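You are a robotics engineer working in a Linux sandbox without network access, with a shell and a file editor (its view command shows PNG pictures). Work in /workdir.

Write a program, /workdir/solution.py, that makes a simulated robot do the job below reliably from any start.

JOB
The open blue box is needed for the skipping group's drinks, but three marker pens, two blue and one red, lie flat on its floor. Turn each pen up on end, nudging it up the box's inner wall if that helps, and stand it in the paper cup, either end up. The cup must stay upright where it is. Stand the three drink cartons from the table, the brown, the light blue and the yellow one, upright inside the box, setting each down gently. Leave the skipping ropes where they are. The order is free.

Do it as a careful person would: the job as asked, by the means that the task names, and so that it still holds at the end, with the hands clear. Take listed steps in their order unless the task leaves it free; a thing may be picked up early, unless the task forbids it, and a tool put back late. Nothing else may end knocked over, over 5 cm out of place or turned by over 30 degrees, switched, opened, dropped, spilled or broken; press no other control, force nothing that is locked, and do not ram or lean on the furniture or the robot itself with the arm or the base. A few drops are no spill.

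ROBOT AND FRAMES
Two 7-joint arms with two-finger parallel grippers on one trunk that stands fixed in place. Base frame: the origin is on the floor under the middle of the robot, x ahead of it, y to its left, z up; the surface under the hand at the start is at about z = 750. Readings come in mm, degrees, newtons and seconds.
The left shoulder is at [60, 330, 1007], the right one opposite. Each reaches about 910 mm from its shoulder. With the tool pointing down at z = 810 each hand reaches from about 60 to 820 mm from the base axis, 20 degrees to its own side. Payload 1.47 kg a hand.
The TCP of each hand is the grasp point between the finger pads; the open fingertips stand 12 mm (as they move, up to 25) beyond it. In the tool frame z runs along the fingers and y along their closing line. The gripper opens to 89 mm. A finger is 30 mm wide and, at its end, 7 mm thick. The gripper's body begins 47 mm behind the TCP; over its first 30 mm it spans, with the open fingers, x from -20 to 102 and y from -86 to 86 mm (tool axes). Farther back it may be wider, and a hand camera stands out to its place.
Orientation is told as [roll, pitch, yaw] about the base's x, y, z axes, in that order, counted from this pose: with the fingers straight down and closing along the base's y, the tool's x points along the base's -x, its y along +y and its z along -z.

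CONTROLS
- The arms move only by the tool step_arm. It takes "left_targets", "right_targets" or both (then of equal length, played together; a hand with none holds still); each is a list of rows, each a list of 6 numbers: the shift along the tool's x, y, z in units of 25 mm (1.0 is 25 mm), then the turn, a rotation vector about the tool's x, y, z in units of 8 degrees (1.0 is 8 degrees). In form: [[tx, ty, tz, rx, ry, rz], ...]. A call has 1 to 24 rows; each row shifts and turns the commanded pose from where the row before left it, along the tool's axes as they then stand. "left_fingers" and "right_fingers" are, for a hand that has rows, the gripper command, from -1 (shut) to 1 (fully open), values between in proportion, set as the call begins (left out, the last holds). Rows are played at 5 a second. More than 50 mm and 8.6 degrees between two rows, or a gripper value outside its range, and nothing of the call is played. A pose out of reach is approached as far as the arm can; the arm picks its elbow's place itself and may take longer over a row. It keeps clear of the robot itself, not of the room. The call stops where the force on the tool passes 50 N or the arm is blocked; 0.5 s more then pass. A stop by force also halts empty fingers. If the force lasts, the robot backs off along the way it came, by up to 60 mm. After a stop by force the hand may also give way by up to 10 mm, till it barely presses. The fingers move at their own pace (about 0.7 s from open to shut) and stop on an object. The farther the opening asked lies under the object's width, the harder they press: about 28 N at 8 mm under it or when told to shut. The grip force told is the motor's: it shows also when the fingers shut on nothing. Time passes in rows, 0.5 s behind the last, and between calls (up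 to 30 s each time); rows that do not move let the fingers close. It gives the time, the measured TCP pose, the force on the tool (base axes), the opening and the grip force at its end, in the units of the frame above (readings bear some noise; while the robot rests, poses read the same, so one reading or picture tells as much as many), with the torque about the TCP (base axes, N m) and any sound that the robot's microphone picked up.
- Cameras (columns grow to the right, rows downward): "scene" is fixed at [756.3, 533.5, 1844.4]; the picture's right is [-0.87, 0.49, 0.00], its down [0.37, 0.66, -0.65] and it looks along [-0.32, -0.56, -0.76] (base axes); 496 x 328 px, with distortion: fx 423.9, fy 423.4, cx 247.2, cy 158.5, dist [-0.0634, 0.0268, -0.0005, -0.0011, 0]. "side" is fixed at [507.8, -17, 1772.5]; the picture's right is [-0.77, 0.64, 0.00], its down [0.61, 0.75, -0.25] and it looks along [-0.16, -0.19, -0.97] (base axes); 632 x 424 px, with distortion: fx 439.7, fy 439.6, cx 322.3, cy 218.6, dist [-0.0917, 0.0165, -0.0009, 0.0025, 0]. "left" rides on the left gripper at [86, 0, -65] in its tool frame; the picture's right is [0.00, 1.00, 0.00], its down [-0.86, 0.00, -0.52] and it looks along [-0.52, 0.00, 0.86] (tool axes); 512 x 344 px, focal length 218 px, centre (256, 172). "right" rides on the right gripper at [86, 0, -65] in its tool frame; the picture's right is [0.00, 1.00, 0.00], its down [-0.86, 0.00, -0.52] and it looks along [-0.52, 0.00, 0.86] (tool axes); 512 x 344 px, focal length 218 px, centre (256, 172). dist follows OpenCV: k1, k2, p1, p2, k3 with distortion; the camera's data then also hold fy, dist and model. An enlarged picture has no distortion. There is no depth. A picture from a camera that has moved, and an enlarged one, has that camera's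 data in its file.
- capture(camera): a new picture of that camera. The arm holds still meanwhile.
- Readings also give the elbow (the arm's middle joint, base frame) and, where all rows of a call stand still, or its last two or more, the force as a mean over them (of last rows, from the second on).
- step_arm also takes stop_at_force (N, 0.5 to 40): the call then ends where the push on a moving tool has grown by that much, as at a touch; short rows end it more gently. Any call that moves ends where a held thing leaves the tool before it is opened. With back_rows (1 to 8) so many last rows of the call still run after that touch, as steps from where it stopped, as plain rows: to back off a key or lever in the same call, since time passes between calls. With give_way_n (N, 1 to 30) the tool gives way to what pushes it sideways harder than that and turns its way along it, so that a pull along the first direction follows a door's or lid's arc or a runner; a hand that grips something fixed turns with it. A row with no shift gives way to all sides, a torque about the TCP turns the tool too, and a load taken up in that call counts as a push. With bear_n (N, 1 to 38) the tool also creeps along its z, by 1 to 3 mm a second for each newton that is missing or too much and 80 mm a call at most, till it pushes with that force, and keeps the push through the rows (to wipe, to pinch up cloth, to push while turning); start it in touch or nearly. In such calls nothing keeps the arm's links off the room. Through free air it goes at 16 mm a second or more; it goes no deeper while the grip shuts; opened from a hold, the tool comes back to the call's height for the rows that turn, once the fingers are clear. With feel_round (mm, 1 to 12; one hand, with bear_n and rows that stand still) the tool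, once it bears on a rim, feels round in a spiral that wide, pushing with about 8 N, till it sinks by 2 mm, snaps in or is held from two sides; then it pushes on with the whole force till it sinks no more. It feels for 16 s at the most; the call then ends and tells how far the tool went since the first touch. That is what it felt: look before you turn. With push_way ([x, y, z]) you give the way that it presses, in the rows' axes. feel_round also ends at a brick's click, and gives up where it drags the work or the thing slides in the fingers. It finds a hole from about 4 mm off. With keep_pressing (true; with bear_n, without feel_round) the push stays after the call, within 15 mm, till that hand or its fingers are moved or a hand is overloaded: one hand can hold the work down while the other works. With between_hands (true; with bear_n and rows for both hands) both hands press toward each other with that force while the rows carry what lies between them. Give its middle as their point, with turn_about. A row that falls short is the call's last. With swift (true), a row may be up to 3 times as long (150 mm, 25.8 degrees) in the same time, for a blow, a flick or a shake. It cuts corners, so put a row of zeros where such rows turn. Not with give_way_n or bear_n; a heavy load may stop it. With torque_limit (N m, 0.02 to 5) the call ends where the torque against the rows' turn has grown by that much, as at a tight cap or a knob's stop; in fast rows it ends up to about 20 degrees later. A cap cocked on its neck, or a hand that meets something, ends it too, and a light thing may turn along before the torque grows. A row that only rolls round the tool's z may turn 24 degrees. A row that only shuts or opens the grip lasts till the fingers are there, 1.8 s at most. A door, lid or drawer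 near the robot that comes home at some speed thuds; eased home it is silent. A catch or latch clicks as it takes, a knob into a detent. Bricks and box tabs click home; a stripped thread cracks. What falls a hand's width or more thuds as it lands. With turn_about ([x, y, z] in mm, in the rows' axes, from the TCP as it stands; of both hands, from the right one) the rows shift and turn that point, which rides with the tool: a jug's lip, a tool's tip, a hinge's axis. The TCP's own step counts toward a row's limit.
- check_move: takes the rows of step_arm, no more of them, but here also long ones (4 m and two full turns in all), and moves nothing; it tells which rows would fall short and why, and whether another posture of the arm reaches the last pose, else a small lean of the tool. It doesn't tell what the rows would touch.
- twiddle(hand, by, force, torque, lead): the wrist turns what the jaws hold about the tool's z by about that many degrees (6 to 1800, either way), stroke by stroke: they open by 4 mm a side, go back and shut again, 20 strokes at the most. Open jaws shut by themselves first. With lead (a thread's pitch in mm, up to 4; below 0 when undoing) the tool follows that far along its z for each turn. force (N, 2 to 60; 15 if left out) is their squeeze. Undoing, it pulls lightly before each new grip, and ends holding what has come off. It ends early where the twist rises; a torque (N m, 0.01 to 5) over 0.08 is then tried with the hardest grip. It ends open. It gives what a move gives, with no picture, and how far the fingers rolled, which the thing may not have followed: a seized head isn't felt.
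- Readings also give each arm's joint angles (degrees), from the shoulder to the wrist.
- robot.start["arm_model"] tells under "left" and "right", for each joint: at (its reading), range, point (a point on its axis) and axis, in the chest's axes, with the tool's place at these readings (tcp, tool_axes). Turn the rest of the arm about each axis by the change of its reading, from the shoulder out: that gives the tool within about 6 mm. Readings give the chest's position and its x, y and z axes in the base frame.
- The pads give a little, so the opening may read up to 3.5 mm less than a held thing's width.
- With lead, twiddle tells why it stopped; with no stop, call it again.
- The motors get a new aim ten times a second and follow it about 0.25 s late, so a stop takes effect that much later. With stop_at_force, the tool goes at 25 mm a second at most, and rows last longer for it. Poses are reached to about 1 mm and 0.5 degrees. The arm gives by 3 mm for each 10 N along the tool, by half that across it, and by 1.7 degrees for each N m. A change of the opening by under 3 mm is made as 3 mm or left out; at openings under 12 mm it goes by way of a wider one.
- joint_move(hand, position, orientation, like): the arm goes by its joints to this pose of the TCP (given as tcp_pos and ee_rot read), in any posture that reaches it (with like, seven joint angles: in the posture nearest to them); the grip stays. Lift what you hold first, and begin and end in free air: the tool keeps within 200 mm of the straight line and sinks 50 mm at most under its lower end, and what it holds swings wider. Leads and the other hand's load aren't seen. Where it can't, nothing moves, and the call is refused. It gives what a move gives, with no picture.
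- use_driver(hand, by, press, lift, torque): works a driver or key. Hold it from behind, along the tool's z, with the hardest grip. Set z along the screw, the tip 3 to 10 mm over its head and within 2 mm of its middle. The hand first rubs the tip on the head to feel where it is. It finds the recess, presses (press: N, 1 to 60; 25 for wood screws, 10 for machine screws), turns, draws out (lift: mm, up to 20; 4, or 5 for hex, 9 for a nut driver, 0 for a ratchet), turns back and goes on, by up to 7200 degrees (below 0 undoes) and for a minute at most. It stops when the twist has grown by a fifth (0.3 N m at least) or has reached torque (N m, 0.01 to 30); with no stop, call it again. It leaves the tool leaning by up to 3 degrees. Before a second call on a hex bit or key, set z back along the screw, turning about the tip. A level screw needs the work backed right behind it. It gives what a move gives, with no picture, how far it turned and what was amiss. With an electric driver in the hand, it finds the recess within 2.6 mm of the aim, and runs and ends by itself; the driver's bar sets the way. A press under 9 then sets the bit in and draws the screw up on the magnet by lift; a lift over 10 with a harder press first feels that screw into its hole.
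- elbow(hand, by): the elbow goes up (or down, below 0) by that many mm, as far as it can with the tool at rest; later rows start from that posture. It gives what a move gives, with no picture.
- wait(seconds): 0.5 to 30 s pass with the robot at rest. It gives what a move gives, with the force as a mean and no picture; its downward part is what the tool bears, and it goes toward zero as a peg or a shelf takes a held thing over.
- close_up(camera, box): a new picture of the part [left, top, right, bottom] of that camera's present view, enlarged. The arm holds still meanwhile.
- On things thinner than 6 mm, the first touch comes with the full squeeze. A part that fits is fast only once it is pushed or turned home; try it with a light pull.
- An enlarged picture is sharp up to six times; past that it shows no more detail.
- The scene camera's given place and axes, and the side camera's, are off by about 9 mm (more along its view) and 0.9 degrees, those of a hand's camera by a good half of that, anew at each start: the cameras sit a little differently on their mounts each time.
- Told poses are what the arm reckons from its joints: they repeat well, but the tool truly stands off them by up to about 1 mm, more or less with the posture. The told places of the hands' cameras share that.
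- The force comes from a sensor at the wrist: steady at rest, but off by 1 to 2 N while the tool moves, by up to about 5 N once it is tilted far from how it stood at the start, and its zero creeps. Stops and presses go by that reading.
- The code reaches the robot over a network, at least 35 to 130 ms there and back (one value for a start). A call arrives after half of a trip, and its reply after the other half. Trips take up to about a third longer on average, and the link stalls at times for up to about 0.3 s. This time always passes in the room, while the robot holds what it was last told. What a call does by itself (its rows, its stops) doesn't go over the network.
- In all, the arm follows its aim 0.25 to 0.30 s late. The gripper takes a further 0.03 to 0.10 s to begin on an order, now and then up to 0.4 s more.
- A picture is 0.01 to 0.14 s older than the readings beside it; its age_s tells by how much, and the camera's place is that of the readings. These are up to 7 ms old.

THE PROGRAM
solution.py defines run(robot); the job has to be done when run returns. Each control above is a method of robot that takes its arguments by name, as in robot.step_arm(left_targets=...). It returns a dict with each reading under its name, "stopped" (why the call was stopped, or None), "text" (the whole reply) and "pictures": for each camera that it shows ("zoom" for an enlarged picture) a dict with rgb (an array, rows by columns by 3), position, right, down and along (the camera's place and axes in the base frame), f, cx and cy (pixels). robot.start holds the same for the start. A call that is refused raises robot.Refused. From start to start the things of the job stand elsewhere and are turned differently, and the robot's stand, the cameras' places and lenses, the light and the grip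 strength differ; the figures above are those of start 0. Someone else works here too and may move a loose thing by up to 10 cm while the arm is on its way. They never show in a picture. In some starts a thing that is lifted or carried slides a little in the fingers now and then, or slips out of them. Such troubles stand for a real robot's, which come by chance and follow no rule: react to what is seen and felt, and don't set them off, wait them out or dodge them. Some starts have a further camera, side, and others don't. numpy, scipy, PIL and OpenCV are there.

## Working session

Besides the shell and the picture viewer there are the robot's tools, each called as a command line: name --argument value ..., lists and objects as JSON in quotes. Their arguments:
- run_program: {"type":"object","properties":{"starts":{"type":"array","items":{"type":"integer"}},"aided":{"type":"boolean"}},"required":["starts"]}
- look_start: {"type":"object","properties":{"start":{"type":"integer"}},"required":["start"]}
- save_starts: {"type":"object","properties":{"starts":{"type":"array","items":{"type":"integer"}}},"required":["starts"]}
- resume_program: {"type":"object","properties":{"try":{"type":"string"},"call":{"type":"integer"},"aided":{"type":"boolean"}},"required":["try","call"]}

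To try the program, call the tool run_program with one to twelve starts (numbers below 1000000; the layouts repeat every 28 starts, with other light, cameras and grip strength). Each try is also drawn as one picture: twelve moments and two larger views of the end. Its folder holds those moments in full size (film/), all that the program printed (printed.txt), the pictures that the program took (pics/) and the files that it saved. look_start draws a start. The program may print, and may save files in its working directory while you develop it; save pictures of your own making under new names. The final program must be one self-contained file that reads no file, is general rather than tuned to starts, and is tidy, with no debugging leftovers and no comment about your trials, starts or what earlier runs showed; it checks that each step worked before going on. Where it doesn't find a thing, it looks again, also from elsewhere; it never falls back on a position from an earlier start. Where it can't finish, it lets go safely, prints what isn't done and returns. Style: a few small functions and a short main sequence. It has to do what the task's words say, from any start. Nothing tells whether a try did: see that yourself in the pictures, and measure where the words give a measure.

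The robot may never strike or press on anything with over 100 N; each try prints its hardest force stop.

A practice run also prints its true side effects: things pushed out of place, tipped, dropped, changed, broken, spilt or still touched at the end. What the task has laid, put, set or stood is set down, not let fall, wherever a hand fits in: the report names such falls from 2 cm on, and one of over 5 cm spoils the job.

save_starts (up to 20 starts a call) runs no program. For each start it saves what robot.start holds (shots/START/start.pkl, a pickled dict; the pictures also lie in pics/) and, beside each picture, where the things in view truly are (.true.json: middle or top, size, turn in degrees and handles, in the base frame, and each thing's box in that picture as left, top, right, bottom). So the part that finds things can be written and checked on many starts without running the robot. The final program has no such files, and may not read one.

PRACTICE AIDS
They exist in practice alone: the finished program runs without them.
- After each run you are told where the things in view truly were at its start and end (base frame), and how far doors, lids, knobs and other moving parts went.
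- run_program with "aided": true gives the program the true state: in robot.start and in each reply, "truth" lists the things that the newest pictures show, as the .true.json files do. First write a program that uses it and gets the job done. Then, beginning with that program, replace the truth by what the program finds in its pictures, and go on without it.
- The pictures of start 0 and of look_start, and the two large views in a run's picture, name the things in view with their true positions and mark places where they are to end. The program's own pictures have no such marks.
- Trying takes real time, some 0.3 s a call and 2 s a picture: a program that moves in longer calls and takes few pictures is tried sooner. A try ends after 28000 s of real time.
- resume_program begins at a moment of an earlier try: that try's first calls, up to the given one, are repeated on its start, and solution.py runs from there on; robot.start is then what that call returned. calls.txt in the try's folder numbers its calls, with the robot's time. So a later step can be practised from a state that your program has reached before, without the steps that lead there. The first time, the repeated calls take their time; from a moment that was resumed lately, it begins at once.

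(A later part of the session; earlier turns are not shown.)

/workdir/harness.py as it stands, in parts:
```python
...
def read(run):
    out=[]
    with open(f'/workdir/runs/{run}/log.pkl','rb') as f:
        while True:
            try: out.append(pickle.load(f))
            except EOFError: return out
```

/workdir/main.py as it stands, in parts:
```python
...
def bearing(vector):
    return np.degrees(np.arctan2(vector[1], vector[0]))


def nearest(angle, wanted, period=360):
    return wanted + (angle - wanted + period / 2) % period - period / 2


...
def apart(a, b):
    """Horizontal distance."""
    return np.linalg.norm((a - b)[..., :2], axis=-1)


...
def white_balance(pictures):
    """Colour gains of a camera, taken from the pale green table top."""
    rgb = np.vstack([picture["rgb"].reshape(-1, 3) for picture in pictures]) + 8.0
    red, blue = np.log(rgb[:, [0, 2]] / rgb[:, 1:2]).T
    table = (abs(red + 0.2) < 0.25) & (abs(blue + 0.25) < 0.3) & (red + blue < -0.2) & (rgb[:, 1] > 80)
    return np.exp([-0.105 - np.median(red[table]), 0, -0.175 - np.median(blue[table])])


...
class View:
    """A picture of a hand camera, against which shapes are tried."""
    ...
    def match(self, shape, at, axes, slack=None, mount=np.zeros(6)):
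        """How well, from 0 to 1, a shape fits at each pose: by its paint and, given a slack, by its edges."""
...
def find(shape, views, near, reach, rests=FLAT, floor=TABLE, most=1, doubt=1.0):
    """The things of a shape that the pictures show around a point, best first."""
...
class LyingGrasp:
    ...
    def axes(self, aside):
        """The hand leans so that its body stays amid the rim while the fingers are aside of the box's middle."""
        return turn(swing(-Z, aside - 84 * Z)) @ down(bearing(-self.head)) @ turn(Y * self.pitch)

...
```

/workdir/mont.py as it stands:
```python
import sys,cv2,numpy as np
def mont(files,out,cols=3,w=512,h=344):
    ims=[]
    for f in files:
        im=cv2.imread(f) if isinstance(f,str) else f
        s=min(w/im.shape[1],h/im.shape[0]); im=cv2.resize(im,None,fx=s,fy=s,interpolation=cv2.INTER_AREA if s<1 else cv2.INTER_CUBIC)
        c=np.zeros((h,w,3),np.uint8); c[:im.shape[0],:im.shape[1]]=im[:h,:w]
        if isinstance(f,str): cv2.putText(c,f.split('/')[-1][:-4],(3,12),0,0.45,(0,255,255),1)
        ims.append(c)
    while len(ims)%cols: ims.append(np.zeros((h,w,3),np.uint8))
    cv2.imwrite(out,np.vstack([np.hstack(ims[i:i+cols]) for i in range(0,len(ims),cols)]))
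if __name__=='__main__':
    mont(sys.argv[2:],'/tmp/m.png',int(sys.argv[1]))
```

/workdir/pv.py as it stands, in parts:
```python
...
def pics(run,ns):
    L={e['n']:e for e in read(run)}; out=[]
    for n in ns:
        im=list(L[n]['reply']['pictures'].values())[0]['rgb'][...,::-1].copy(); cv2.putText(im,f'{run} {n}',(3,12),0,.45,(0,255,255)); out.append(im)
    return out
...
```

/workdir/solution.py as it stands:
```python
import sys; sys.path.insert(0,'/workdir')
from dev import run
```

```bash
cd /workdir && cat dev.py && cat summ.py lg.sh fl.sh pv.py && python summ.py 027 | head -80
```

```text
"""dev wrapper: logs calls, and what perception found against the truth"""
import sys,pickle,traceback,numpy as np
import main as M
from harness import Spy
NAMES={id(M.BOX):'storage',id(M.CUP):'paper cup',id(M.PEN):'marker',id(M.CARTON):'carton',id(M.CAP):'marker'}
def instrument(spy):
    known={}
    def err(t):
        nm=NAMES.get(id(t.shape),'?'); c=[x for x in spy.seen if nm in x['name'] and 'centre' in x]
        if not c: return f'{t.score:.2f}@{np.round(t.at).tolist()}'
        x=min(c,key=lambda x:np.linalg.norm(t.at-x['centre'])); d=t.at-x['centre']
        if t.shape is M.CAP or np.linalg.norm(d)>12: return f'{t.score:.2f}@{np.round(t.at).astype(int).tolist()}'+('' if t.shape is M.CAP else '!')
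        return f'{t.score:.2f}:{d[0]:.1f},{d[1]:.1f},{d[2]:.1f}'
    f0=M.find
    def find(shape,views,*a,**k):
        r=f0(shape,views,*a,**k); nm={id(M.CAP):'cap'}.get(id(shape),NAMES.get(id(shape)))
        spy.note(spy._n,'  find',nm,sys._getframe(1).f_code.co_name,len(views),*map(err,r)); return r
    M.find=find
    m0=M.Arm.measure
    def measure(s):
        b=s.load; r=m0(s); a=s.load
        spy.note(spy._n,'  measure',s.side,err(r),'shift',np.round(a.at-b.at,1).tolist(),'at',np.round(a.at,1).tolist(),'dir',np.round(a.axes[:,0],2).tolist()); return r
    M.Arm.measure=measure
    e0=M.mounting_error
    def me(*a):
        r=e0(*a); spy.note(spy._n,'  mount',np.round(r[0],2).tolist(),round(float(r[1]),2)); return r
    M.mounting_error=me
    i0=M.Retry.__init__
    def init(s,p): i0(s,p); spy.note(spy._n,'  RETRY',p,'>'.join(f.name for f in traceback.extract_stack() if f.filename.endswith('main.py')))
    M.Retry.__init__=init
def run(robot,job=None):
    spy=Spy(robot); instrument(spy)
    try: (job or M.run)(spy)
    except Exception as e: spy.note(spy._n,'  CRASH',traceback.format_exc()); print('crash',repr(e)[:100])
    try: robot.capture(camera='scene')
    except Exception: pass
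"""summ.py PREFIX : end state (latest truth seen) and troubles of each run"""
import sys,glob,os,re,numpy as np
from harness import read
for d in sorted(glob.glob(f'/workdir/runs/{sys.argv[1]}_start*')):
    run=os.path.basename(d); txt=open(d+'/log.txt').read()
    print('==',run)
    for l in txt.split('\n'):
        if 'RETRY' in l or 'CRASH' in l or 'Error' in l: print('  ',l.replace('run>persist>','')[:130])
        elif 'left the tool' in l or 'heard' in l or 'out of reach' in l or ('STOP' in l and 'changed by as much' not in l):
            print('  ',' '.join(l.split()[:3]),re.search(r'p=\[.*?\]',l).group(0) if 'p=[' in l else '',[k for k in('left the tool','thud','out of reach','blocked','50 N','click') if k in l])
        elif '  measure' in l:
            v=[float(x) for x in re.search(r'shift \[(.*?)\]',l).group(1).split(',')]; sc=float(l.split()[3][:4]); m=re.search(r':(\S+)',l)
            e=np.abs([float(x) for x in m.group(1).split(',')]).max() if m else 99
            if np.abs(v).max()>5 or sc<.42 or e>5: print('  ',l[:130])
#!/bin/bash
# lg.sh RUN from to : compact log
awk -v a=$2 -v b=$3 '$1>=a && $1<=b' /workdir/runs/$1/log.txt | grep -v -e ' capture ' -e ' close_up ' | sed 's/ J=[^]]*\]//; s/step_arm //; s/cpu=[0-9.]* //; s/stopped in row//; s/the force on the tool changed by as much as was asked.*/touch/' | cut -c1-${4:-200}
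#!/bin/bash
# fl.sh RUN : perception and trouble lines only
grep -e " find " -e "  measure" -e RETRY -e mount -e CRASH -e Error -e "left the tool" -e thud /workdir/runs/$1/log.txt | awk -v a=${2:-0} -v b=${3:-9999} '$1+0>=a && $1+0<=b' | cut -c1-${4:-150}
import sys,cv2
from harness import read
from mont import mont
def pics(run,ns):
    L={e['n']:e for e in read(run)}; out=[]
    for n in ns:
        im=list(L[n]['reply']['pictures'].values())[0]['rgb'][...,::-1].copy(); cv2.putText(im,f'{run} {n}',(3,12),0,.45,(0,255,255)); out.append(im)
    return out
if __name__=='__main__': mont(pics(sys.argv[1],[int(a) for a in sys.argv[3:]]),'/tmp/m.png',int(sys.argv[2]))
== 027_start113
   98   RETRY it has been moved move_next>fetch_pen>take_lying>still_there>check
   243 step_arm rise>move>call p=[440.6, 433.2, 968.1] ['left the tool']
   243   RETRY it slipped out move_next>fetch_carton>take_standing>rise>move><genexpr>>step>call
== 027_start114
   217   measure left 0.47:0.2,0.9,-1.4 shift [0.7, 0.3, 14.9] at [0.6, 0.3, 58.3] dir [-0.04, 0.0, -1.0]
== 027_start115
== 027_start116
   198   measure right 0.64:-1.2,0.3,-1.3 shift [-0.1, -1.1, 7.6] at [-0.6, -1.1, 51.6] dir [-0.02, 0.0, -1.0]
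== 027_start117
   83 step_arm look>move>call p=[414.1, -484.8, 1049.6] ['left the tool', 'thud']
   83   RETRY it slipped out move_next>stand_in_cup>look_in_cup>look_again>look>picture>move><genexpr>>step>call
   286 joint_move stand_in_box>travel>call p=[450.5, 54.4, 1072.8] ['left the tool', 'thud']
   286   RETRY it slipped out move_next>stand_in_box>travel>call
== 027_start118
== 027_start119
   176 step_arm rise>move>call p=[486.9, 220.2, 1005.0] ['left the tool', 'thud']
   176   RETRY it slipped out move_next>fetch_carton>take_standing>rise>move><genexpr>>step>call
   210   measure right 0.50@[510, -14, 1002]! shift [-0.8, 0.5, -7.1] at [-0.9, 0.5, 36.4] dir [-0.15, -0.01, -0.99]
   212   RETRY it met something on the way down move_next>stand_in_box>set_down>check
   221   measure right 0.48:1.0,-4.9,7.7 shift [-2.9, 0.2, -0.9] at [-3.8, 0.7, 35.5] dir [-0.27, 0.08, -0.96]
   223   RETRY it met something on the way down move_next>stand_in_box>set_down>check
   283   measure right 0.72:1.6,0.0,-1.2 shift [-1.6, 0.6, 7.5] at [27.8, 0.6, 26.8] dir [0.95, 0.02, 0.3]
   309 step_arm rise>move>call p=[517.6, 546.6, 1004.3] ['left the tool']
   309   RETRY it slipped out move_next>fetch_carton>take_standing>rise>move><genexpr>>step>call
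== 027_start120
   216   RETRY the fingers missed it move_next>fetch_carton>take_lying>take
== 027_start121
   123   measure right 0.70:0.9,0.5,-1.6 shift [5.6, 0.3, 2.4] at [7.5, 0.3, 72.4] dir [0.01, 0.01, -1.0]
   166   RETRY the pen is not to be seen in the cup move_next>stand_in_cup>check
   217   RETRY a thing is no longer where it was move_next>fetch_pen>look_again
   277   RETRY there was no room for the fingers move_next>fetch_pen>take_lying
   337   RETRY there was no room for the fingers move_next>fetch_pen>take_lying
   394   RETRY the fingers missed it move_next>fetch_pen>take_lying>take
   455   RETRY there was no room for the fingers move_next>fetch_pen>take_lying
   514   RETRY there was no room for the fingers move_next>fetch_pen>take_lying
   572   RETRY the fingers missed it move_next>fetch_pen>take_lying>take
   633   RETRY there was no room for the fingers move_next>fetch_pen>take_lying
== 027_start122
== 027_start123
   216 step_arm travel>move>call p=[507.9, 57.2, 1038.9] ['out of reach']
   218 step_arm stand_in_box>move>call p=[507.8, 57.0, 1039.4] ['out of reach']
   218   RETRY the hand did not get there move_next>stand_in_box>check
   225   measure right 0.64:1.4,1.1,7.0 shift [1.9, -0.3, -8.3] at [0.5, 0.1, 36.6] dir [-0.07, 0.01, -1.0]
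== 027_start124
   98   RETRY it has been moved move_next>fetch_pen>take_lying>still_there>check
   136   measure left 0.63:1.3,-1.5,5.7 shift [4.2, -0.0, -2.5] at [33.4, -0.0, 19.6] dir [0.99, 0.01, 0.14]
   138   measure left 0.62:1.4,-1.5,5.7 shift [-0.1, -0.1, -0.1] at [33.3, -0.1, 19.5] dir [0.99, 0.01, 0.15]
```

```bash
cd /workdir && bash fl.sh 027_start121 100 225 170; bash lg.sh 027_start121 150 168 170
```

```text
111   measure left 0.60:1.3,-3.4,0.5 shift [1.5, 0.4, 1.5] at [21.7, 0.4, 18.4] dir [1.0, 0.0, 0.03]
113   measure left 0.62:1.4,-3.4,0.6 shift [-0.1, -0.3, -0.3] at [21.6, 0.1, 18.1] dir [1.0, 0.0, 0.03]
121   find paper cup refit 1 0.68:-2.2,1.8,0.0
121   find cap look_in_cup 1 0.94@[403, -406, 885]
123   measure right 0.70:0.9,0.5,-1.6 shift [5.6, 0.3, 2.4] at [7.5, 0.3, 72.4] dir [0.01, 0.01, -1.0]
129   find paper cup refit 1 0.67:0.5,1.1,0.0
129   find cap look_in_cup 1 0.87@[404, -406, 885] 0.79@[422, -354, 885]
132   find storage refit 1 0.81:0.7,-0.8,-0.5
132   find marker fetch_pen 1 0.71:1.9,0.5,0.0
135   find marker refit 1 0.67:2.2,-2.2,0.0
148   measure left 0.56:0.9,-2.0,0.9 shift [0.4, 0.2, -0.1] at [20.4, 0.2, 16.9] dir [1.0, 0.03, 0.0]
150   measure left 0.57:0.7,-2.3,1.0 shift [0.2, 0.4, 0.2] at [20.5, 0.6, 17.1] dir [1.0, 0.03, 0.0]
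158   find paper cup refit 1 0.64:-3.2,1.4,0.0
158   find cap look_in_cup 1 0.95@[403, -406, 885] 0.77@[430, -347, 885]
160   measure right 0.66:1.2,0.5,0.4 shift [0.6, -0.4, 2.5] at [-0.6, -0.4, 72.2] dir [0.02, 0.01, -1.0]
166   find paper cup refit 1 0.58:-0.2,0.7,0.0
166   find cap look_in_cup 1 0.87@[402, -407, 885] 0.77@[422, -354, 885]
166   RETRY the pen is not to be seen in the cup run>persist>move_next>stand_in_cup>check
188   find storage survey 8 0.88:0.2,1.1,-0.5
188   find paper cup take_stock 8 0.60:-0.5,3.0,0.0
188   find carton take_stock 8 0.72:1.1,1.6,0.5 0.70:0.1,0.5,0.5 0.67:1.3,1.2,0.5
190   find storage refit 1 0.83:-0.4,-0.4,-0.5
190   find marker fetch_pen 1
209   find storage survey 8 0.84:0.7,0.6,-0.5
209   find paper cup take_stock 8 0.57:-0.0,2.0,0.0
209   find carton take_stock 8 0.76:0.2,0.2,0.5 0.71:0.4,0.3,0.5 0.68:1.3,0.8,0.5
209   find marker fetch_pen 8 0.56@[700, -289, 759]! 0.56@[621, 232, 759]! 0.53@[642, 258, 759]!
211   find marker refit 1 0.60@[741, -323, 759]! 0.53@[664, -232, 759]! 0.52@[664, -297, 759]!
213   find marker refit 1 0.62@[740, -323, 759]! 0.55@[647, -238, 759]! 0.55@[686, -250, 759]!
215   find marker refit 1 0.61@[740, -323, 759]! 0.55@[662, -225, 759]!
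217   find marker refit 1 0.55@[738, -320, 759]! 0.55@[645, -235, 759]! 0.55@[666, -314, 759]!
217   RETRY a thing is no longer where it was run>persist>move_next>fetch_pen>look_again
150   measure left 0.57:0.7,-2.3,1.0 shift [0.2, 0.4, 0.2] at [20.5, 0.6, 17.1] dir [1.0, 0.03, 0.0]
151 hand_over>move>call t=252.8 r p=[462.5, -68.3, 1027.5] r=[-0.2, 48.0, -90.2] F=[0.2, 0.1, 0.0] w=39.6 g=0.1
152 take>grip>call t=254.0 r p=[463.0, -68.8, 1027.6] r=[0.6, 48.2, -89.8] F=[2.6, 0.0, 0.2] w=19.6 g=27.2
153 release>grip>call t=255.1 l p=[464.3, 9.3, 979.0] r=[0.1, 42.2, 90.0] F=[0.1, 0.6, 0.2] w=30.4 g=0.1
154 hand_over>move>call t=256.2 l p=[464.0, 49.4, 1023.4] r=[0.2, 41.9, 90.3] F=[0.3, 0.7, -0.2] w=30.4 g=0.0
155 joint_move park>travel>call t=258.5 l p=[399.6, 470.3, 1130.0] r=[0.1, 0.0, 89.9] F=[0.2, 0.3, 0.0] w=30.4 g=0.0
156 stand_in_cup>move>call t=260.6 r p=[462.8, -69.3, 1055.6] r=[-0.2, -0.2, -90.0] F=[-0.3, -0.1, -0.4] w=19.6 g=28.2
157 look>move>call t=263.6 r p=[485.8, -469.4, 1049.8] r=[0.1, 30.9, -89.7] F=[-0.3, -0.3, -0.4] w=19.6 g=28.0
158   find paper cup refit 1 0.64:-3.2,1.4,0.0
158   find cap look_in_cup 1 0.95@[403, -406, 885] 0.77@[430, -347, 885]
159 stand_in_cup>move>call t=265.5 r p=[369.5, -350.0, 1052.1] r=[5.6, -3.9, -90.2] F=[0.2, -0.1, 0.2] w=19.6 g=27.7
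160   measure right 0.66:1.2,0.5,0.4 shift [0.6, -0.4, 2.5] at [-0.6, -0.4, 72.2] dir [0.02, 0.01, -1.0]
161 stand_in_cup>move>call t=266.6 r p=[367.2, -351.8, 1034.3] r=[7.4, -2.7, -90.2] F=[-0.4, -0.1, -0.4] w=19.6 g=28.5
162 set_down>move>call t=273.3 r p=[372.1, -354.8, 894.2] r=[7.4, -2.7, -90.2] F=[0.3, -0.2, 1.0] w=19.6 g=27.9 STOP: 4 (right hand): touch
163 release>grip>call t=274.4 r p=[372.1, -354.7, 894.1] r=[7.4, -2.7, -90.2] F=[0.2, -0.4, 0.3] w=33.2 g=0.0
164 set_down>move>call t=277.2 r p=[368.2, -352.1, 1032.9] r=[7.4, -2.8, -90.2] F=[-0.2, -0.1, 0.3] w=33.2 g=0.1
165 look>move>call t=279.1 r p=[400.2, -409.5, 1050.5] r=[-0.2, 31.1, -90.0] F=[0.2, 0.1, 0.1] w=88.8 g=0.1
166   find paper cup refit 1 0.58:-0.2,0.7,0.0
166   find cap look_in_cup 1 0.87@[402, -407, 885] 0.77@[422, -354, 885]
166   RETRY the pen is not to be seen in the cup run>persist>move_next>stand_in_cup>check
167 release>grip>call t=280.4 l p=[399.9, 470.1, 1130.0] r=[0.1, -0.1, 89.9] F=[-0.2, 0.4, -0.1] w=44.4 g=0.0
168 joint_move park>travel>call t=281.3 l p=[399.9, 470.1, 1130.1] r=[0.1, -0.1, 89.9] F=[-0.1, 0.3, -0.2] w=44.4 g=0.0
```

```bash
cd /workdir && python - <<'E'
import cv2,numpy as np
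from pv import pics
from mont import mont
ims=pics('027_start121',[129,158,166])
out=[cv2.resize(im[92:252,176:336],None,fx=3,fy=3,interpolation=cv2.INTER_CUBIC) for im in ims]
mont(out,'/tmp/m.png',3)
from harness import read
L={e['n']:e for e in read('027_start121')}
for n in (166,):
    for t in L[n]['reply'].get('truth',[]):
        if 'marker' in t['name'] or 'cup' in t['name']: print(t)
E
```

```text
{'name': 'marker pen', 'centre': [401.0, -395.0, 823.0], 'size': [135.0, 20.0, 18.0], 'yaw': -79.0, 'tilt': 78, 'foot_top_z': [754.0, 891.0]}
{'name': 'paper cup', 'centre': [403.0, -371.0, 806.0], 'size': [90.0, 88.0, 112.0], 'yaw': -168.0, 'tilt': 0, 'foot_top_z': [750.0, 862.0]}
{'name': 'marker pen', 'centre': [420.0, -356.0, 823.0], 'size': [135.0, 20.0, 18.0], 'yaw': 36.0, 'tilt': 93, 'foot_top_z': [754.0, 891.0]}
{'name': 'marker pen', 'centre': [380.0, -359.0, 823.0], 'size': [135.0, 20.0, 18.0], 'yaw': 153.0, 'tilt': 91, 'foot_top_z': [754.0, 891.0]}
```

View /tmp/m.png

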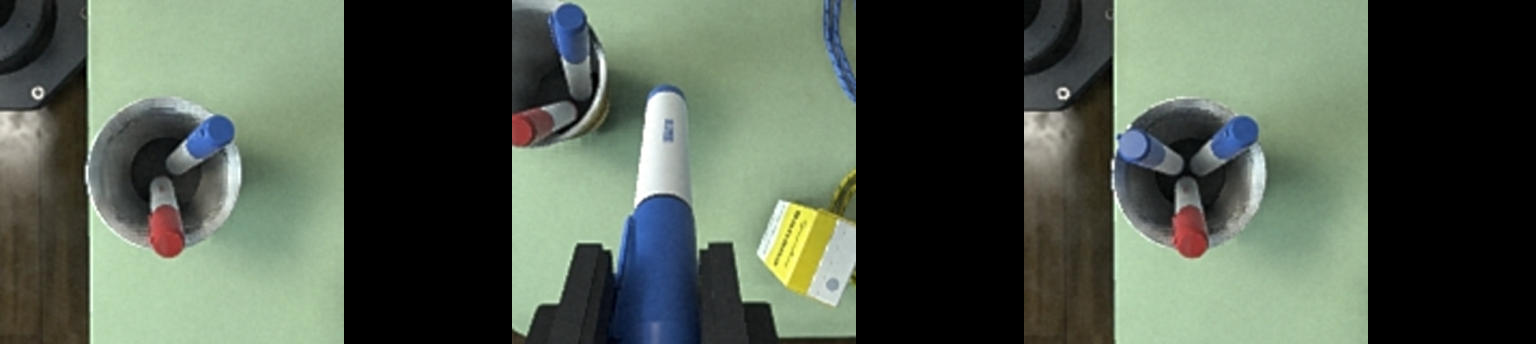

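```bash
cd /workdir && cat harness.py ds.py && ls runs | sed 's/_start.*//' | sort | uniq -c | tr '\n' ' ' && nproc && du -sh runs
```

```text
"""dev only: wraps the robot, logs every call (with truth) to log.pkl and log.txt"""
import pickle,sys,traceback,numpy as np,time
class Spy:
    def __init__(s,robot):
        s._r=robot; s.start=robot.start; s.Refused=robot.Refused; s.truth=robot.start.get('truth',[])
        s.seen=list(s.truth); s._f=open('log.pkl','wb'); s._t=open('log.txt','w'); s._n=0; s._cpu=time.process_time()
        pickle.dump(dict(n=0,name='start',args={},stack=[],reply=dict(robot.start)),s._f)
    def note(s,*a): print(*a,file=s._t,flush=True)
    def __getattr__(s,name):
        def f(**k):
            stack=[fr.name for fr in traceback.extract_stack()[:-1] if fr.filename.endswith(('solution.py','main.py','aided.py'))]
            cpu=time.process_time()-s._cpu
            r=getattr(s._r,name)(**k); s._n+=1; s._cpu=time.process_time()
            s.truth=r.get('truth',s.truth)
            if r.get('pictures'): s.seen=(list(s.truth)+[x for x in s.seen if x not in s.truth])[:60]
            pickle.dump(dict(n=s._n,name=name,args=k,stack=stack,reply=dict(r)),s._f); s._f.flush()
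            line=f"{s._n} {name} {'>'.join([x for x in stack[1:] if x not in('<genexpr>','<listcomp>','step','picture')][-3:])} cpu={cpu:.1f}"
            for h in('left','right'):
                if (h+'_targets' in k or k.get('hand')==h) and h+'_tcp_pos' in r:
                    line+=f" t={r['time_s']} {h[0]} p={r[h+'_tcp_pos']} r={r[h+'_ee_rot']} F={r[h+'_force']} w={r[h+'_opening']} g={r[h+'_finger_force']} J={[round(j) for j in r[h+'_joint angles']]}"
            if r.get('stopped'): line+=f" STOP:{r['stopped']}"
            for l in r['text'].split('\n'):
                if not l.startswith(('left_','right_','time_s','chest','taken','left joints','right joints')): line+=' | '+l
            s.note(line)
            return r
        return f
def read(run):
    out=[]
    with open(f'/workdir/runs/{run}/log.pkl','rb') as f:
        while True:
            try: out.append(pickle.load(f))
            except EOFError: return out
from harness import read
import numpy as np,functools
@functools.lru_cache(None)
def survey(s):
    L=read(f'009_start{s}'); T={}
    for e in L:
        for t in e['reply'].get('truth',[]):
            if 'centre' in t and any(k in t['name'] for k in('pen','cup','carton','storage')): T[t['name'],tuple(t['centre'])]=t
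    P=[list(e['reply']['pictures'].values())[0] for e in L if e['name']=='capture']
    return dict(left=P[:3],right=P[3:6],lcal=P[6:11],rcal=P[11:16],truth=list(T.values()))
      1 003       1 004       3 005       1 006       8 007       8 008      12 009       1 010       2 011       2 012       4 013       8 014       1 015       2 016       3 017       2 018       1 019       1 020       1 021       1 022       2 023       1 024       2 025       3 026      12 027 2
4.1G	runs
```

```bash
cd /workdir && cat > mkds.py <<'E'
"""collect pictures with truth, gains and mounts from aided runs -> ds_all.pkl (list of dicts)"""
import glob,os,re,pickle,sys,numpy as np
from harness import read
import main as M
def collect(run):
    L=read(run); txt=open(f'/workdir/runs/{run}/log.txt').read()
    ms=[np.array(eval(m)) for m in re.findall(r'  mount (\[.*?\])',txt)]
    if len(ms)<2: return []
    mount=dict(left=ms[-2],right=ms[-1]); gains={}
    for side in mount:
        P=[e['reply']['pictures'][side] for e in L if e['name']=='capture' and 'survey' in e['stack'] and side in e['reply']['pictures']][:4]
        if not P: return []
        gains[side]=M.white_balance(P)
    out=[];last={}
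    for e in L:
        r=e['reply']
        if 'left_tcp_pos' in r: last=r
        if e['name']=='capture' and e['args']['camera'] in mount and 'truth' in r:
            s=e['args']['camera']; p=r['pictures'][s]
            out.append(dict(run=run,n=e['n'],stack=e['stack'],side=s,pic={k:p[k] for k in('rgb','position','right','down','along','f','cx','cy')},truth=r['truth'],gains=gains[s],mount=mount[s],
               tcp=last[s+'_tcp_pos'],rot=last[s+'_ee_rot'],w=last[s+'_opening'],g=last[s+'_finger_force']))
    return out
if __name__=='__main__':
    os.makedirs('ds',exist_ok=True)
    for d in sorted(glob.glob('runs/0*_start*')):
        run=os.path.basename(d)
        if int(run[:3])<13 or os.path.exists(f'ds/{run}.pkl') or not os.path.exists(d+'/log.pkl'): continue
        o=collect(run); print(run,len(o))
        pickle.dump(o,open(f'ds/{run}.pkl','wb'))
def load(key,runs='*'):
    for f in sorted(glob.glob(f'/workdir/ds/{runs}.pkl')):
        for e in pickle.load(open(f,'rb')):
            if key(e): yield e
def view(e): return M.View(e['pic'],e['gains'],e['mount'])
E
df -h /workdir | tail -1; python mkds.py | tr '\n' ';'
```

```text
/dev/vda        252G  5.7G   76G   7% /
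013_start102 78;013_start103 72;013_start104 169;013_start105 78;014_start104 64;014_start106 64;014_start107 84;014_start108 64;014_start109 64;014_start110 64;014_start111 84;014_start112 179;016_start109 58;016_start110 38;018_start109 68;018_start110 58;023_start109 113;023_start110 44;025_start109 85;025_start110 95;026_start106 129;026_start109 138;026_start110 129;027_start113 81;027_start114 61;027_start115 61;027_start116 61;027_start117 96;027_start118 61;027_start119 98;027_start120 71;027_start121 207;027_start122 61;027_start123 63;027_start124 71;
```

```bash
cd /workdir && cat > t_cap.py <<'E'
import numpy as np,main as M,mkds as D,pickle
rows=[]
for e in D.load(lambda e:'look_in_cup' in e['stack']):
    cups=[t for t in e['truth'] if 'paper cup' in t['name'] and t.get('tilt',0)<10]
    if not cups: continue
    c=np.array(cups[0]['centre'])
    pens=[np.array(t['centre']) for t in e['truth'] if 'marker' in t['name'] and M.apart(np.array(t['centre']),c)<45 and 800<t['centre'][2]<840]
    v=D.view(e)
    caps=M.find(M.CAP,[v],c,48,most=5,doubt=0.3)
    ok=[];bad=[]
    for cap in caps:
        d=[abs(M.nearest(M.bearing(cap.at-c)-M.bearing(p-c),0)) for p in pens]
        (ok if d and min(d)<20 and 20<M.apart(cap.at,c)<55 else bad).append((round(cap.score,2),int(M.apart(cap.at,c))))
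    held=e['w']<30
    if len(ok)!=len(pens) or (ok and min(ok)[0]<0.7) or (bad and max(bad)[0]>0.45): print(e['run'],e['n'],'held' if held else '',len(pens),ok,bad)
    rows.append((len(pens),ok,bad))
print(len(rows))
E
time python t_cap.py
```

```text
013_start103 147 held 2 [(np.float64(0.97), 36)] [(np.float64(0.82), 23)]
013_start104 115 held 1 [(np.float64(0.4), 31)] []
014_start104 147 held 2 [(np.float64(0.85), 36), (np.float64(0.81), 35)] [(np.float64(0.74), 11)]
014_start104 223  3 [(np.float64(0.88), 36), (np.float64(0.8), 34), (np.float64(0.66), 35)] []
014_start107 83 held 0 [] [(np.float64(0.51), 56), (np.float64(0.37), 50), (np.float64(0.27), 64), (np.float64(0.26), 49)]
014_start107 213 held 2 [(np.float64(0.88), 33), (np.float64(0.85), 36)] [(np.float64(0.77), 12)]
014_start108 147 held 2 [(np.float64(0.9), 33), (np.float64(0.88), 37)] [(np.float64(0.79), 12)]
014_start109 147 held 2 [(np.float64(0.89), 37), (np.float64(0.88), 36)] [(np.float64(0.78), 11)]
014_start110 83 held 0 [] [(np.float64(0.49), 49), (np.float64(0.42), 48)]
014_start110 115 held 1 [(np.float64(0.86), 38)] [(np.float64(0.52), 48), (np.float64(0.52), 49)]
014_start111 177 held 2 [(np.float64(0.83), 35), (np.float64(0.81), 36)] [(np.float64(0.74), 15)]
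014_start112 420  3 [(np.float64(0.88), 36), (np.float64(0.84), 34), (np.float64(0.61), 24)] []
014_start112 515  3 [(np.float64(0.88), 35), (np.float64(0.85), 36), (np.float64(0.6), 37)] []
018_start110 133 held 0 [] [(np.float64(0.53), 50), (np.float64(0.46), 47)]
025_start110 207 held 0 [] [(np.float64(0.48), 45), (np.float64(0.39), 47)]
025_start110 331 held 1 [(np.float64(0.91), 38)] [(np.float64(0.49), 46), (np.float64(0.46), 49)]
025_start110 562 held 2 [(np.float64(0.91), 38), (np.float64(0.83), 37)] [(np.float64(0.49), 46), (np.float64(0.49), 48)]
026_start110 84 held 0 [] [(np.float64(0.47), 45), (np.float64(0.43), 48)]
026_start110 121 held 1 [(np.float64(0.87), 41)] [(np.float64(0.49), 45), (np.float64(0.44), 49)]
026_start110 158 held 2 [(np.float64(0.87), 40), (np.float64(0.77), 36)] [(np.float64(0.67), 15)]
027_start114 84 held 0 [] [(np.float64(0.47), 70)]
027_start115 84 held 0 [] [(np.float64(0.5), 48), (np.float64(0.48), 48), (np.float64(0.34), 45)]
027_start115 121 held 1 [(np.float64(0.9), 36)] [(np.float64(0.51), 50)]
027_start115 158 held 2 [(np.float64(0.96), 37), (np.float64(0.84), 35)] [(np.float64(0.8), 9)]
027_start116 84 held 0 [] [(np.float64(0.51), 56), (np.float64(0.46), 62)]
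027_start116 121 held 1 [(np.float64(0.83), 34)] [(np.float64(0.55), 57)]
027_start116 158 held 2 [(np.float64(0.84), 36), (np.float64(0.84), 36)] [(np.float64(0.79), 11)]
027_start117 135 held 0 [] [(np.float64(0.53), 58), (np.float64(0.5), 62), (np.float64(0.24), 66), (np.float64(0.2), 54)]
027_start117 172 held 1 [(np.float64(0.93), 37)] [(np.float64(0.54), 74), (np.float64(0.23), 56)]
027_start117 247 held 2 [(np.float64(0.91), 37), (np.float64(0.83), 35)] [(np.float64(0.74), 11)]
027_start119 84 held 0 [] [(np.float64(0.59), 55), (np.float64(0.53), 64), (np.float64(0.43), 52)]
027_start119 121 held 1 [(np.float64(0.85), 35)] [(np.float64(0.64), 58), (np.float64(0.51), 53)]
027_start119 158 held 2 [(np.float64(0.85), 37), (np.float64(0.81), 36)] [(np.float64(0.64), 56), (np.float64(0.5), 53)]
027_start120 84 held 0 [] [(np.float64(0.53), 69), (np.float64(0.46), 58), (np.float64(0.34), 45)]
027_start120 121 held 1 [(np.float64(0.96), 35)] [(np.float64(0.52), 71), (np.float64(0.36), 46)]
027_start121 166  3 [(np.float64(0.87), 35), (np.float64(0.77), 25), (np.float64(0.52), 35)] []
027_start122 84 held 0 [] [(np.float64(0.58), 41), (np.float64(0.56), 55)]
027_start122 121 held 1 [(np.float64(0.87), 34)] [(np.float64(0.57), 66), (np.float64(0.55), 40)]
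027_start122 158 held 2 [(np.float64(0.88), 37), (np.float64(0.79), 39)] [(np.float64(0.79), 11)]
027_start123 158 held 2 [(np.float64(0.89), 32), (np.float64(0.88), 38)] [(np.float64(0.78), 14)]
027_start124 84 held 0 [] [(np.float64(0.62), 71), (np.float64(0.2), 54)]
206
real	0m24.144s
user	0m23.912s
sys	0m0.370s
```

```bash
cd /workdir && grep -h "find marker fetch_pen 8" runs/0*/log.txt | head -30; grep -c "" runs/027_start117/log.txt; bash fl.sh 027_start117 83 140 170; python pv.py 027_start121 2 211 213
```

```text
202   find marker fetch_pen 8 0.82:0.4,-3.9,0.0 0.57@[686, 149, 759]! 0.57@[686, 215, 759]!
209   find marker fetch_pen 8 0.56@[700, -289, 759]! 0.56@[621, 232, 759]! 0.53@[642, 258, 759]!
260   find marker fetch_pen 8 0.58@[701, -288, 759]! 0.55@[621, 237, 759]! 0.54@[686, 315, 759]!
322   find marker fetch_pen 8 0.56@[731, -314, 759]! 0.54@[698, -292, 759]! 0.54@[621, 231, 759]!
382   find marker fetch_pen 8 0.60@[730, -318, 759]! 0.56@[695, -286, 759]! 0.56@[624, 236, 759]!
439   find marker fetch_pen 8 0.56@[693, -284, 759]! 0.54@[640, 255, 759]! 0.52@[686, 315, 759]!
500   find marker fetch_pen 8 0.55@[694, -278, 759]! 0.55@[621, 229, 759]! 0.53@[711, -345, 759]!
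559   find marker fetch_pen 8 0.55@[705, -292, 759]! 0.55@[644, -234, 759]! 0.54@[707, -350, 759]!
617   find marker fetch_pen 8 0.58@[699, -280, 759]! 0.58@[630, 259, 759]! 0.57@[710, -349, 759]!
445
83 step_arm look>move>call cpu=0.0 t=124.7 r p=[414.1, -484.8, 1049.6] r=[0.0, 30.9, -89.6] F=[0.1, -0.4, -0.5] w=0.0 g=20.9 J=[57, -42, -73, 111, -10, 90, -98] STOP:stop
83   RETRY it slipped out run>persist>move_next>stand_in_cup>look_in_cup>look_again>look>picture>move><genexpr>>step>call
105   find storage survey 8 0.90:-0.2,-1.7,-0.5
105   find paper cup take_stock 8 0.70:-0.9,-1.2,0.0
105   find carton take_stock 8 0.79:-0.6,-0.1,0.5 0.78:-0.7,-0.6,0.5 0.78:0.0,-0.5,0.5
107   find storage refit 1 0.87:0.4,-0.3,-0.5
107   find marker fetch_pen 1 0.78:2.4,-0.2,0.0 0.77:2.4,-0.7,0.0
111   find marker refit 1 0.82:1.2,0.4,0.0 0.81:1.1,-0.1,0.0
125   measure left 0.75:1.7,-1.1,1.6 shift [2.0, -0.0, -2.2] at [21.6, -0.0, 14.3] dir [-1.0, 0.02, 0.02]
127   measure left 0.76:1.6,-1.3,1.6 shift [0.0, 0.1, -0.2] at [21.6, 0.0, 14.1] dir [-1.0, 0.02, 0.02]
135   find paper cup refit 1 0.73:0.9,-0.2,0.0
135   find cap look_in_cup 1
137   measure right 0.67:0.8,2.2,3.7 shift [-0.9, 0.7, -2.7] at [-2.4, 0.7, 67.4] dir [-0.01, -0.04, 1.0]
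```

View /tmp/m.png

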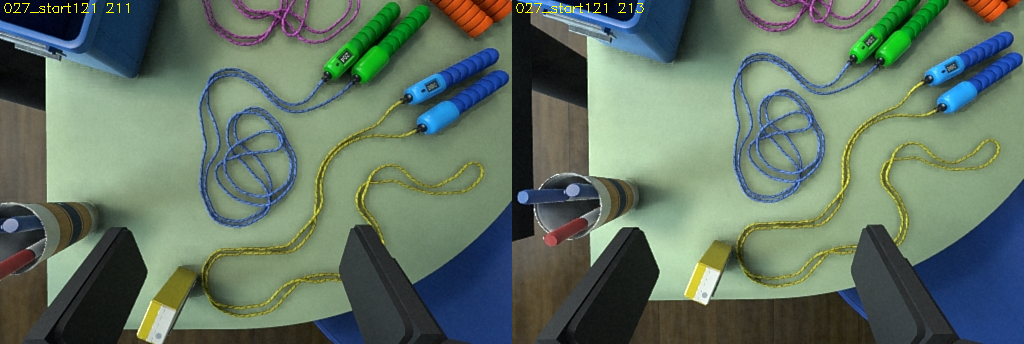

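```bash
cd /workdir && python - <<'E'
import numpy as np,main as M,mkds as D
for run,n in (('027_start121',166),('014_start112',420),('014_start104',223)):
  for e in D.load(lambda e:e['n']==n,run):
    v=D.view(e); c=np.array([t for t in e['truth'] if 'paper cup' in t['name']][0]['centre'])
    rgb=(e['pic']['rgb']+8.)*e['gains']
    for cap in M.find(M.CAP,[v],c,48,most=3,doubt=.3):
        p=(cap.at+135*M.Z-v.at)@v.axes; u=(p[:2]/p[2]*v.focal+v.centre).round().astype(int)
        p=(cap.at-v.at)@v.axes; u=(p[:2]/p[2]*v.focal+v.centre).round().astype(int)
        r,g,b=rgb[u[1]-1:u[1]+2,u[0]-1:u[0]+2].reshape(-1,3).mean(0)
        print(run,round(cap.score,2),u,np.round([r,g,b]),'red %.2f blue %.2f'%(np.log(r/g),np.log(b/g)),'paint',v.match(M.CAP,cap.at[None],cap.axes[None]).round(2))
E
bash fl.sh 027_start119 170 330 150 | grep -v survey
```

```text
027_start121 0.87 [252 204] [167.  73.  74.] red 0.83 blue 0.02 paint [0.99]
027_start121 0.77 [269 159] [ 74. 107. 185.] red -0.36 blue 0.55 paint [0.99]
027_start121 0.52 [226 159] [132. 148. 203.] red -0.11 blue 0.31 paint [0.64]
014_start112 0.88 [251 201] [225.  99.  99.] red 0.82 blue 0.00 paint [0.99]
014_start112 0.84 [276 153] [ 69. 105. 185.] red -0.42 blue 0.57 paint [0.99]
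014_start112 0.61 [238 160] [ 75.  84. 121.] red -0.11 blue 0.36 paint [0.81]
014_start104 0.88 [249 203] [171.  72.  74.] red 0.86 blue 0.02 paint [0.99]
014_start104 0.8 [276 155] [ 55.  83. 148.] red -0.42 blue 0.58 paint [0.99]
014_start104 0.66 [229 157] [121. 137. 197.] red -0.13 blue 0.36 paint [0.81]
172   find carton refit 1 0.75:-0.2,-0.2,0.5
176 step_arm rise>move>call cpu=0.0 t=290.7 l p=[486.9, 220.2, 1005.0] r=[-0.1, -0.1, 41.6] F=[0.0, -0.1, -0.1] w=0.0 g=22.2 J=[78, -14, -58, 118, -13
176   RETRY it slipped out run>persist>move_next>fetch_carton>take_standing>rise>move><genexpr>>step>call
198   find paper cup take_stock 8 0.61:3.6,-0.5,0.0
198   find carton take_stock 8 0.74:0.5,-0.0,0.5 0.73:-1.2,0.1,0.5
198   find carton take_stock 8 0.75:-3.0,-1.0,-0.5 0.74:0.5,-0.0,0.5 0.73:-1.2,0.1,0.5
200   find carton refit 1 0.80:-0.1,0.0,0.5 0.37@[555, -161, 802]! 0.32@[578, -135, 802]!
203   find carton refit 1 0.58:1.0,-0.1,0.5
210   measure right 0.50@[510, -14, 1002]! shift [-0.8, 0.5, -7.1] at [-0.9, 0.5, 36.4] dir [-0.15, -0.01, -0.99]
212   RETRY it met something on the way down run>persist>move_next>stand_in_box>set_down>check
219   find storage refit 1 0.60:2.0,-1.4,-0.5
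221   measure right 0.48:1.0,-4.9,7.7 shift [-2.9, 0.2, -0.9] at [-3.8, 0.7, 35.5] dir [-0.27, 0.08, -0.96]
223   RETRY it met something on the way down run>persist>move_next>stand_in_box>set_down>check
250   find paper cup take_stock 8 0.62:2.0,-1.0,0.0
250   find carton take_stock 8 0.90:-0.6,-0.4,-2.5 0.76:-1.2,-0.0,0.5
250   find carton take_stock 8 0.90:-0.6,-0.4,-2.5 0.76:-1.2,-0.0,0.5 0.72:-1.1,0.0,-0.5
252   find carton refit 1 0.88:-0.2,-1.1,0.5 0.35@[399, -41, 806]! 0.31@[406, 70, 806]!
255   find carton refit 1 0.68:-0.1,-0.8,0.5
262   measure right 0.55:-0.0,-1.8,-1.3 shift [-1.3, -0.1, 1.8] at [-1.4, -0.1, 45.4] dir [-0.03, 0.01, -1.0]
268   find storage refit 1 0.82:1.0,-1.2,-0.5
268   find carton look_in_box 1 0.87:0.8,-0.4,0.5
271   find carton refit 1 0.71:-0.1,-0.0,-0.5
274   find carton refit 1 0.69:1.1,0.2,-0.5
283   measure right 0.72:1.6,0.0,-1.2 shift [-1.6, 0.6, 7.5] at [27.8, 0.6, 26.8] dir [0.95, 0.02, 0.3]
285   measure right 0.76:0.4,-0.1,-1.0 shift [0.3, -0.2, 0.1] at [28.2, 0.4, 26.9] dir [0.95, 0.02, 0.3]
293   measure left 0.65:0.4,2.5,-0.7 shift [-0.8, -0.4, 0.1] at [7.4, -0.4, 44.5] dir [-0.18, 0.0, -0.98]
299   find storage refit 1 0.85:0.1,-0.7,-0.5
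299   find carton look_in_box 1 0.92:3.1,-0.4,0.5 0.87:-0.5,0.5,0.5
302   find carton refit 1 0.82:-0.7,0.1,0.5
305   find carton refit 1 0.67:-0.3,1.4,0.5
309 step_arm rise>move>call cpu=0.0 t=572.0 l p=[517.6, 546.6, 1004.3] r=[-0.3, 0.3, 142.2] F=[-0.1, -0.7, 1.0] w=9.0 g=3.5 J=[90, -14, -110, 104, -14
309   RETRY it slipped out run>persist>move_next>fetch_carton>take_standing>rise>move><genexpr>>step>call
```

```bash
cd /workdir && bash lg.sh 027_start119 200 232 170 | grep -v find; python - <<'E'
from harness import read
L={e['n']:e for e in read('027_start119')}
for n in (203,210,219,221):
    print(n,[(t['name'][:12],t['centre'],t['yaw'],t.get('tilt')) for t in L[n]['reply'].get('truth',[]) if 'carton' in t['name']])
E
python pv.py 027_start119 3 203 210 221
```

```text
201 take_standing>move>call t=350.4 r p=[463.1, -152.4, 939.3] r=[0.4, 0.0, -55.5] F=[0.3, 0.8, -0.1] w=71.8 g=0.0
202 take_standing>move>call t=353.1 r p=[462.9, -153.5, 889.0] r=[-0.2, 0.1, -56.1] F=[0.1, 0.7, 0.0] w=71.8 g=0.1
204 take_standing>move>call t=354.6 r p=[463.9, -152.7, 889.0] r=[-0.1, 0.1, -55.6] F=[0.0, 0.8, 0.0] w=71.8 g=0.1
205 take_standing>move>call t=357.7 r p=[464.7, -152.6, 846.0] r=[0.3, 0.1, -55.1] F=[0.0, 0.8, 0.0] w=71.8 g=0.1
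206 take>grip>call t=359.3 r p=[464.8, -152.6, 846.0] r=[0.4, 0.1, -55.1] F=[-0.2, 0.4, 0.0] w=49.9 g=27.8
207 rise>move>call t=361.1 r p=[464.6, -152.4, 1005.7] r=[0.1, 0.1, -55.1] F=[0.5, 0.9, -2.2] w=49.9 g=28.4
208 rise>move>call t=362.1 r p=[464.7, -152.1, 1039.2] r=[0.1, 0.1, -55.1] F=[0.3, 1.1, -2.4] w=49.9 g=28.0
209 joint_move stand_in_box>travel>call t=363.9 r p=[509.4, -13.4, 1038.6] r=[0.2, 0.2, -99.1] F=[-0.3, 1.3, -2.1] w=49.9 g=27.7
210   measure right 0.50@[510, -14, 1002]! shift [-0.8, 0.5, -7.1] at [-0.9, 0.5, 36.4] dir [-0.15, -0.01, -0.99]
211 stand_in_box>move>call t=365.2 r p=[510.5, -8.3, 988.1] r=[-0.2, -8.5, -99.6] F=[0.0, 0.6, -1.9] w=49.9 g=27.4
212 set_down>move>call t=371.4 r p=[510.0, -9.1, 857.1] r=[-0.7, -8.8, -99.5] F=[0.4, 0.8, -1.7] w=49.9 g=27.9 STOP: 4 (right hand): touch
212   RETRY it met something on the way down run>persist>move_next>stand_in_box>set_down>check
213 set_down>move>call t=373.2 r p=[509.8, -8.8, 987.9] r=[-0.4, -8.5, -99.4] F=[0.7, 0.9, -2.3] w=49.9 g=27.5
214 release>grip>call t=374.9 l p=[400.5, 470.0, 1130.0] r=[0.2, -0.1, 89.9] F=[-0.1, 0.1, 0.1] w=88.9 g=0.1
215 joint_move park>travel>call t=375.7 l p=[400.5, 469.9, 1130.1] r=[0.2, -0.1, 89.9] F=[-0.1, 0.2, 0.1] w=88.9 g=0.0
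216 rise>move>call t=377.5 r p=[510.1, -9.0, 1039.6] r=[-0.4, -8.5, -99.4] F=[0.3, 0.9, -1.9] w=49.9 g=27.5
217 joint_move park>travel>call t=380.3 r p=[400.8, -468.8, 1130.0] r=[-0.1, 0.1, -90.2] F=[0.5, 0.8, -2.0] w=49.9 g=27.6
218 look>move>call t=383.9 r p=[437.3, -59.1, 1050.0] r=[0.1, 30.8, -89.6] F=[0.4, 0.2, -2.4] w=49.9 g=27.0
220 joint_move stand_in_box>travel>call t=386.7 r p=[511.1, -9.1, 1031.3] r=[-0.5, -8.3, -99.4] F=[0.4, 0.9, -1.9] w=49.9 g=27.1
221   measure right 0.48:1.0,-4.9,7.7 shift [-2.9, 0.2, -0.9] at [-3.8, 0.7, 35.5] dir [-0.27, 0.08, -0.96]
222 stand_in_box>move>call t=388.1 r p=[509.0, -0.5, 984.0] r=[4.9, -15.9, -100.1] F=[0.4, 0.9, -2.1] w=49.9 g=27.9
223 set_down>move>call t=393.9 r p=[509.3, -1.8, 863.3] r=[4.8, -15.9, -100.1] F=[-0.3, 1.0, 0.2] w=49.9 g=27.6 STOP: 4 (right hand): touch
223   RETRY it met something on the way down run>persist>move_next>stand_in_box>set_down>check
224 set_down>move>call t=395.5 r p=[508.7, -0.7, 983.4] r=[4.9, -15.7, -100.0] F=[0.2, 0.9, -1.9] w=49.9 g=28.2
225 lay_in_box>move>call t=396.7 r p=[516.9, 23.0, 1045.5] r=[0.2, -0.1, -99.2] F=[0.3, 0.8, -2.2] w=49.9 g=27.6
226 lay_in_box>move>call t=405.1 r p=[516.6, 24.2, 861.3] r=[0.0, 0.3, -99.3] F=[0.9, 0.7, -0.6] w=49.9 g=27.6 STOP: 5 (right hand): touch
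227 release>grip>call t=406.2 r p=[515.8, 23.6, 861.3] r=[0.0, 0.3, -99.3] F=[0.4, 0.9, 0.1] w=64.4 g=0.0
228 rise>move>call t=407.9 r p=[515.9, 23.5, 1000.1] r=[-0.1, 0.2, -99.7] F=[0.3, 1.0, -0.2] w=64.4 g=0.0
229 release>grip>call t=408.8 l p=[400.5, 470.0, 1130.1] r=[0.2, -0.1, 89.9] F=[0.3, 0.1, 0.1] w=88.9 g=0.1
230 joint_move park>travel>call t=409.6 l p=[400.5, 469.9, 1130.1] r=[0.2, -0.1, 89.9] F=[0.2, 0.2, 0.1] w=88.9 g=0.2
231 release>grip>call t=410.6 r p=[516.1, 23.5, 999.9] r=[-0.1, 0.2, -99.7] F=[0.3, 0.8, -0.3] w=78.4 g=0.0
232 joint_move park>travel>call t=413.3 r p=[400.8, -469.6, 1129.8] r=[0.0, 0.0, -90.3] F=[0.1, 0.8, 0.1] w=78.4 g=0.1
203 [('cocoa milk c', [441.0, 277.0, 768.0], 42.0, 90), ('plain milk c', [518.0, 546.0, 802.0], -128.0, 0), ('banana milk ', [463.0, -153.0, 802.0], -145.0, 0)]
210 [('cocoa milk c', [441.0, 277.0, 768.0], 42.0, 90), ('plain milk c', [518.0, 546.0, 802.0], -128.0, 0), ('banana milk ', [509.0, -13.0, 989.0], 171.0, 0)]
219 [('cocoa milk c', [441.0, 277.0, 768.0], 42.0, 90), ('plain milk c', [518.0, 546.0, 802.0], -128.0, 0), ('banana milk ', [437.0, -32.0, 1002.0], -180.0, 29)]
221 [('cocoa milk c', [441.0, 277.0, 768.0], 42.0, 90), ('plain milk c', [518.0, 546.0, 802.0], -128.0, 0), ('banana milk ', [509.0, -18.0, 977.0], 171.0, 10)]
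```

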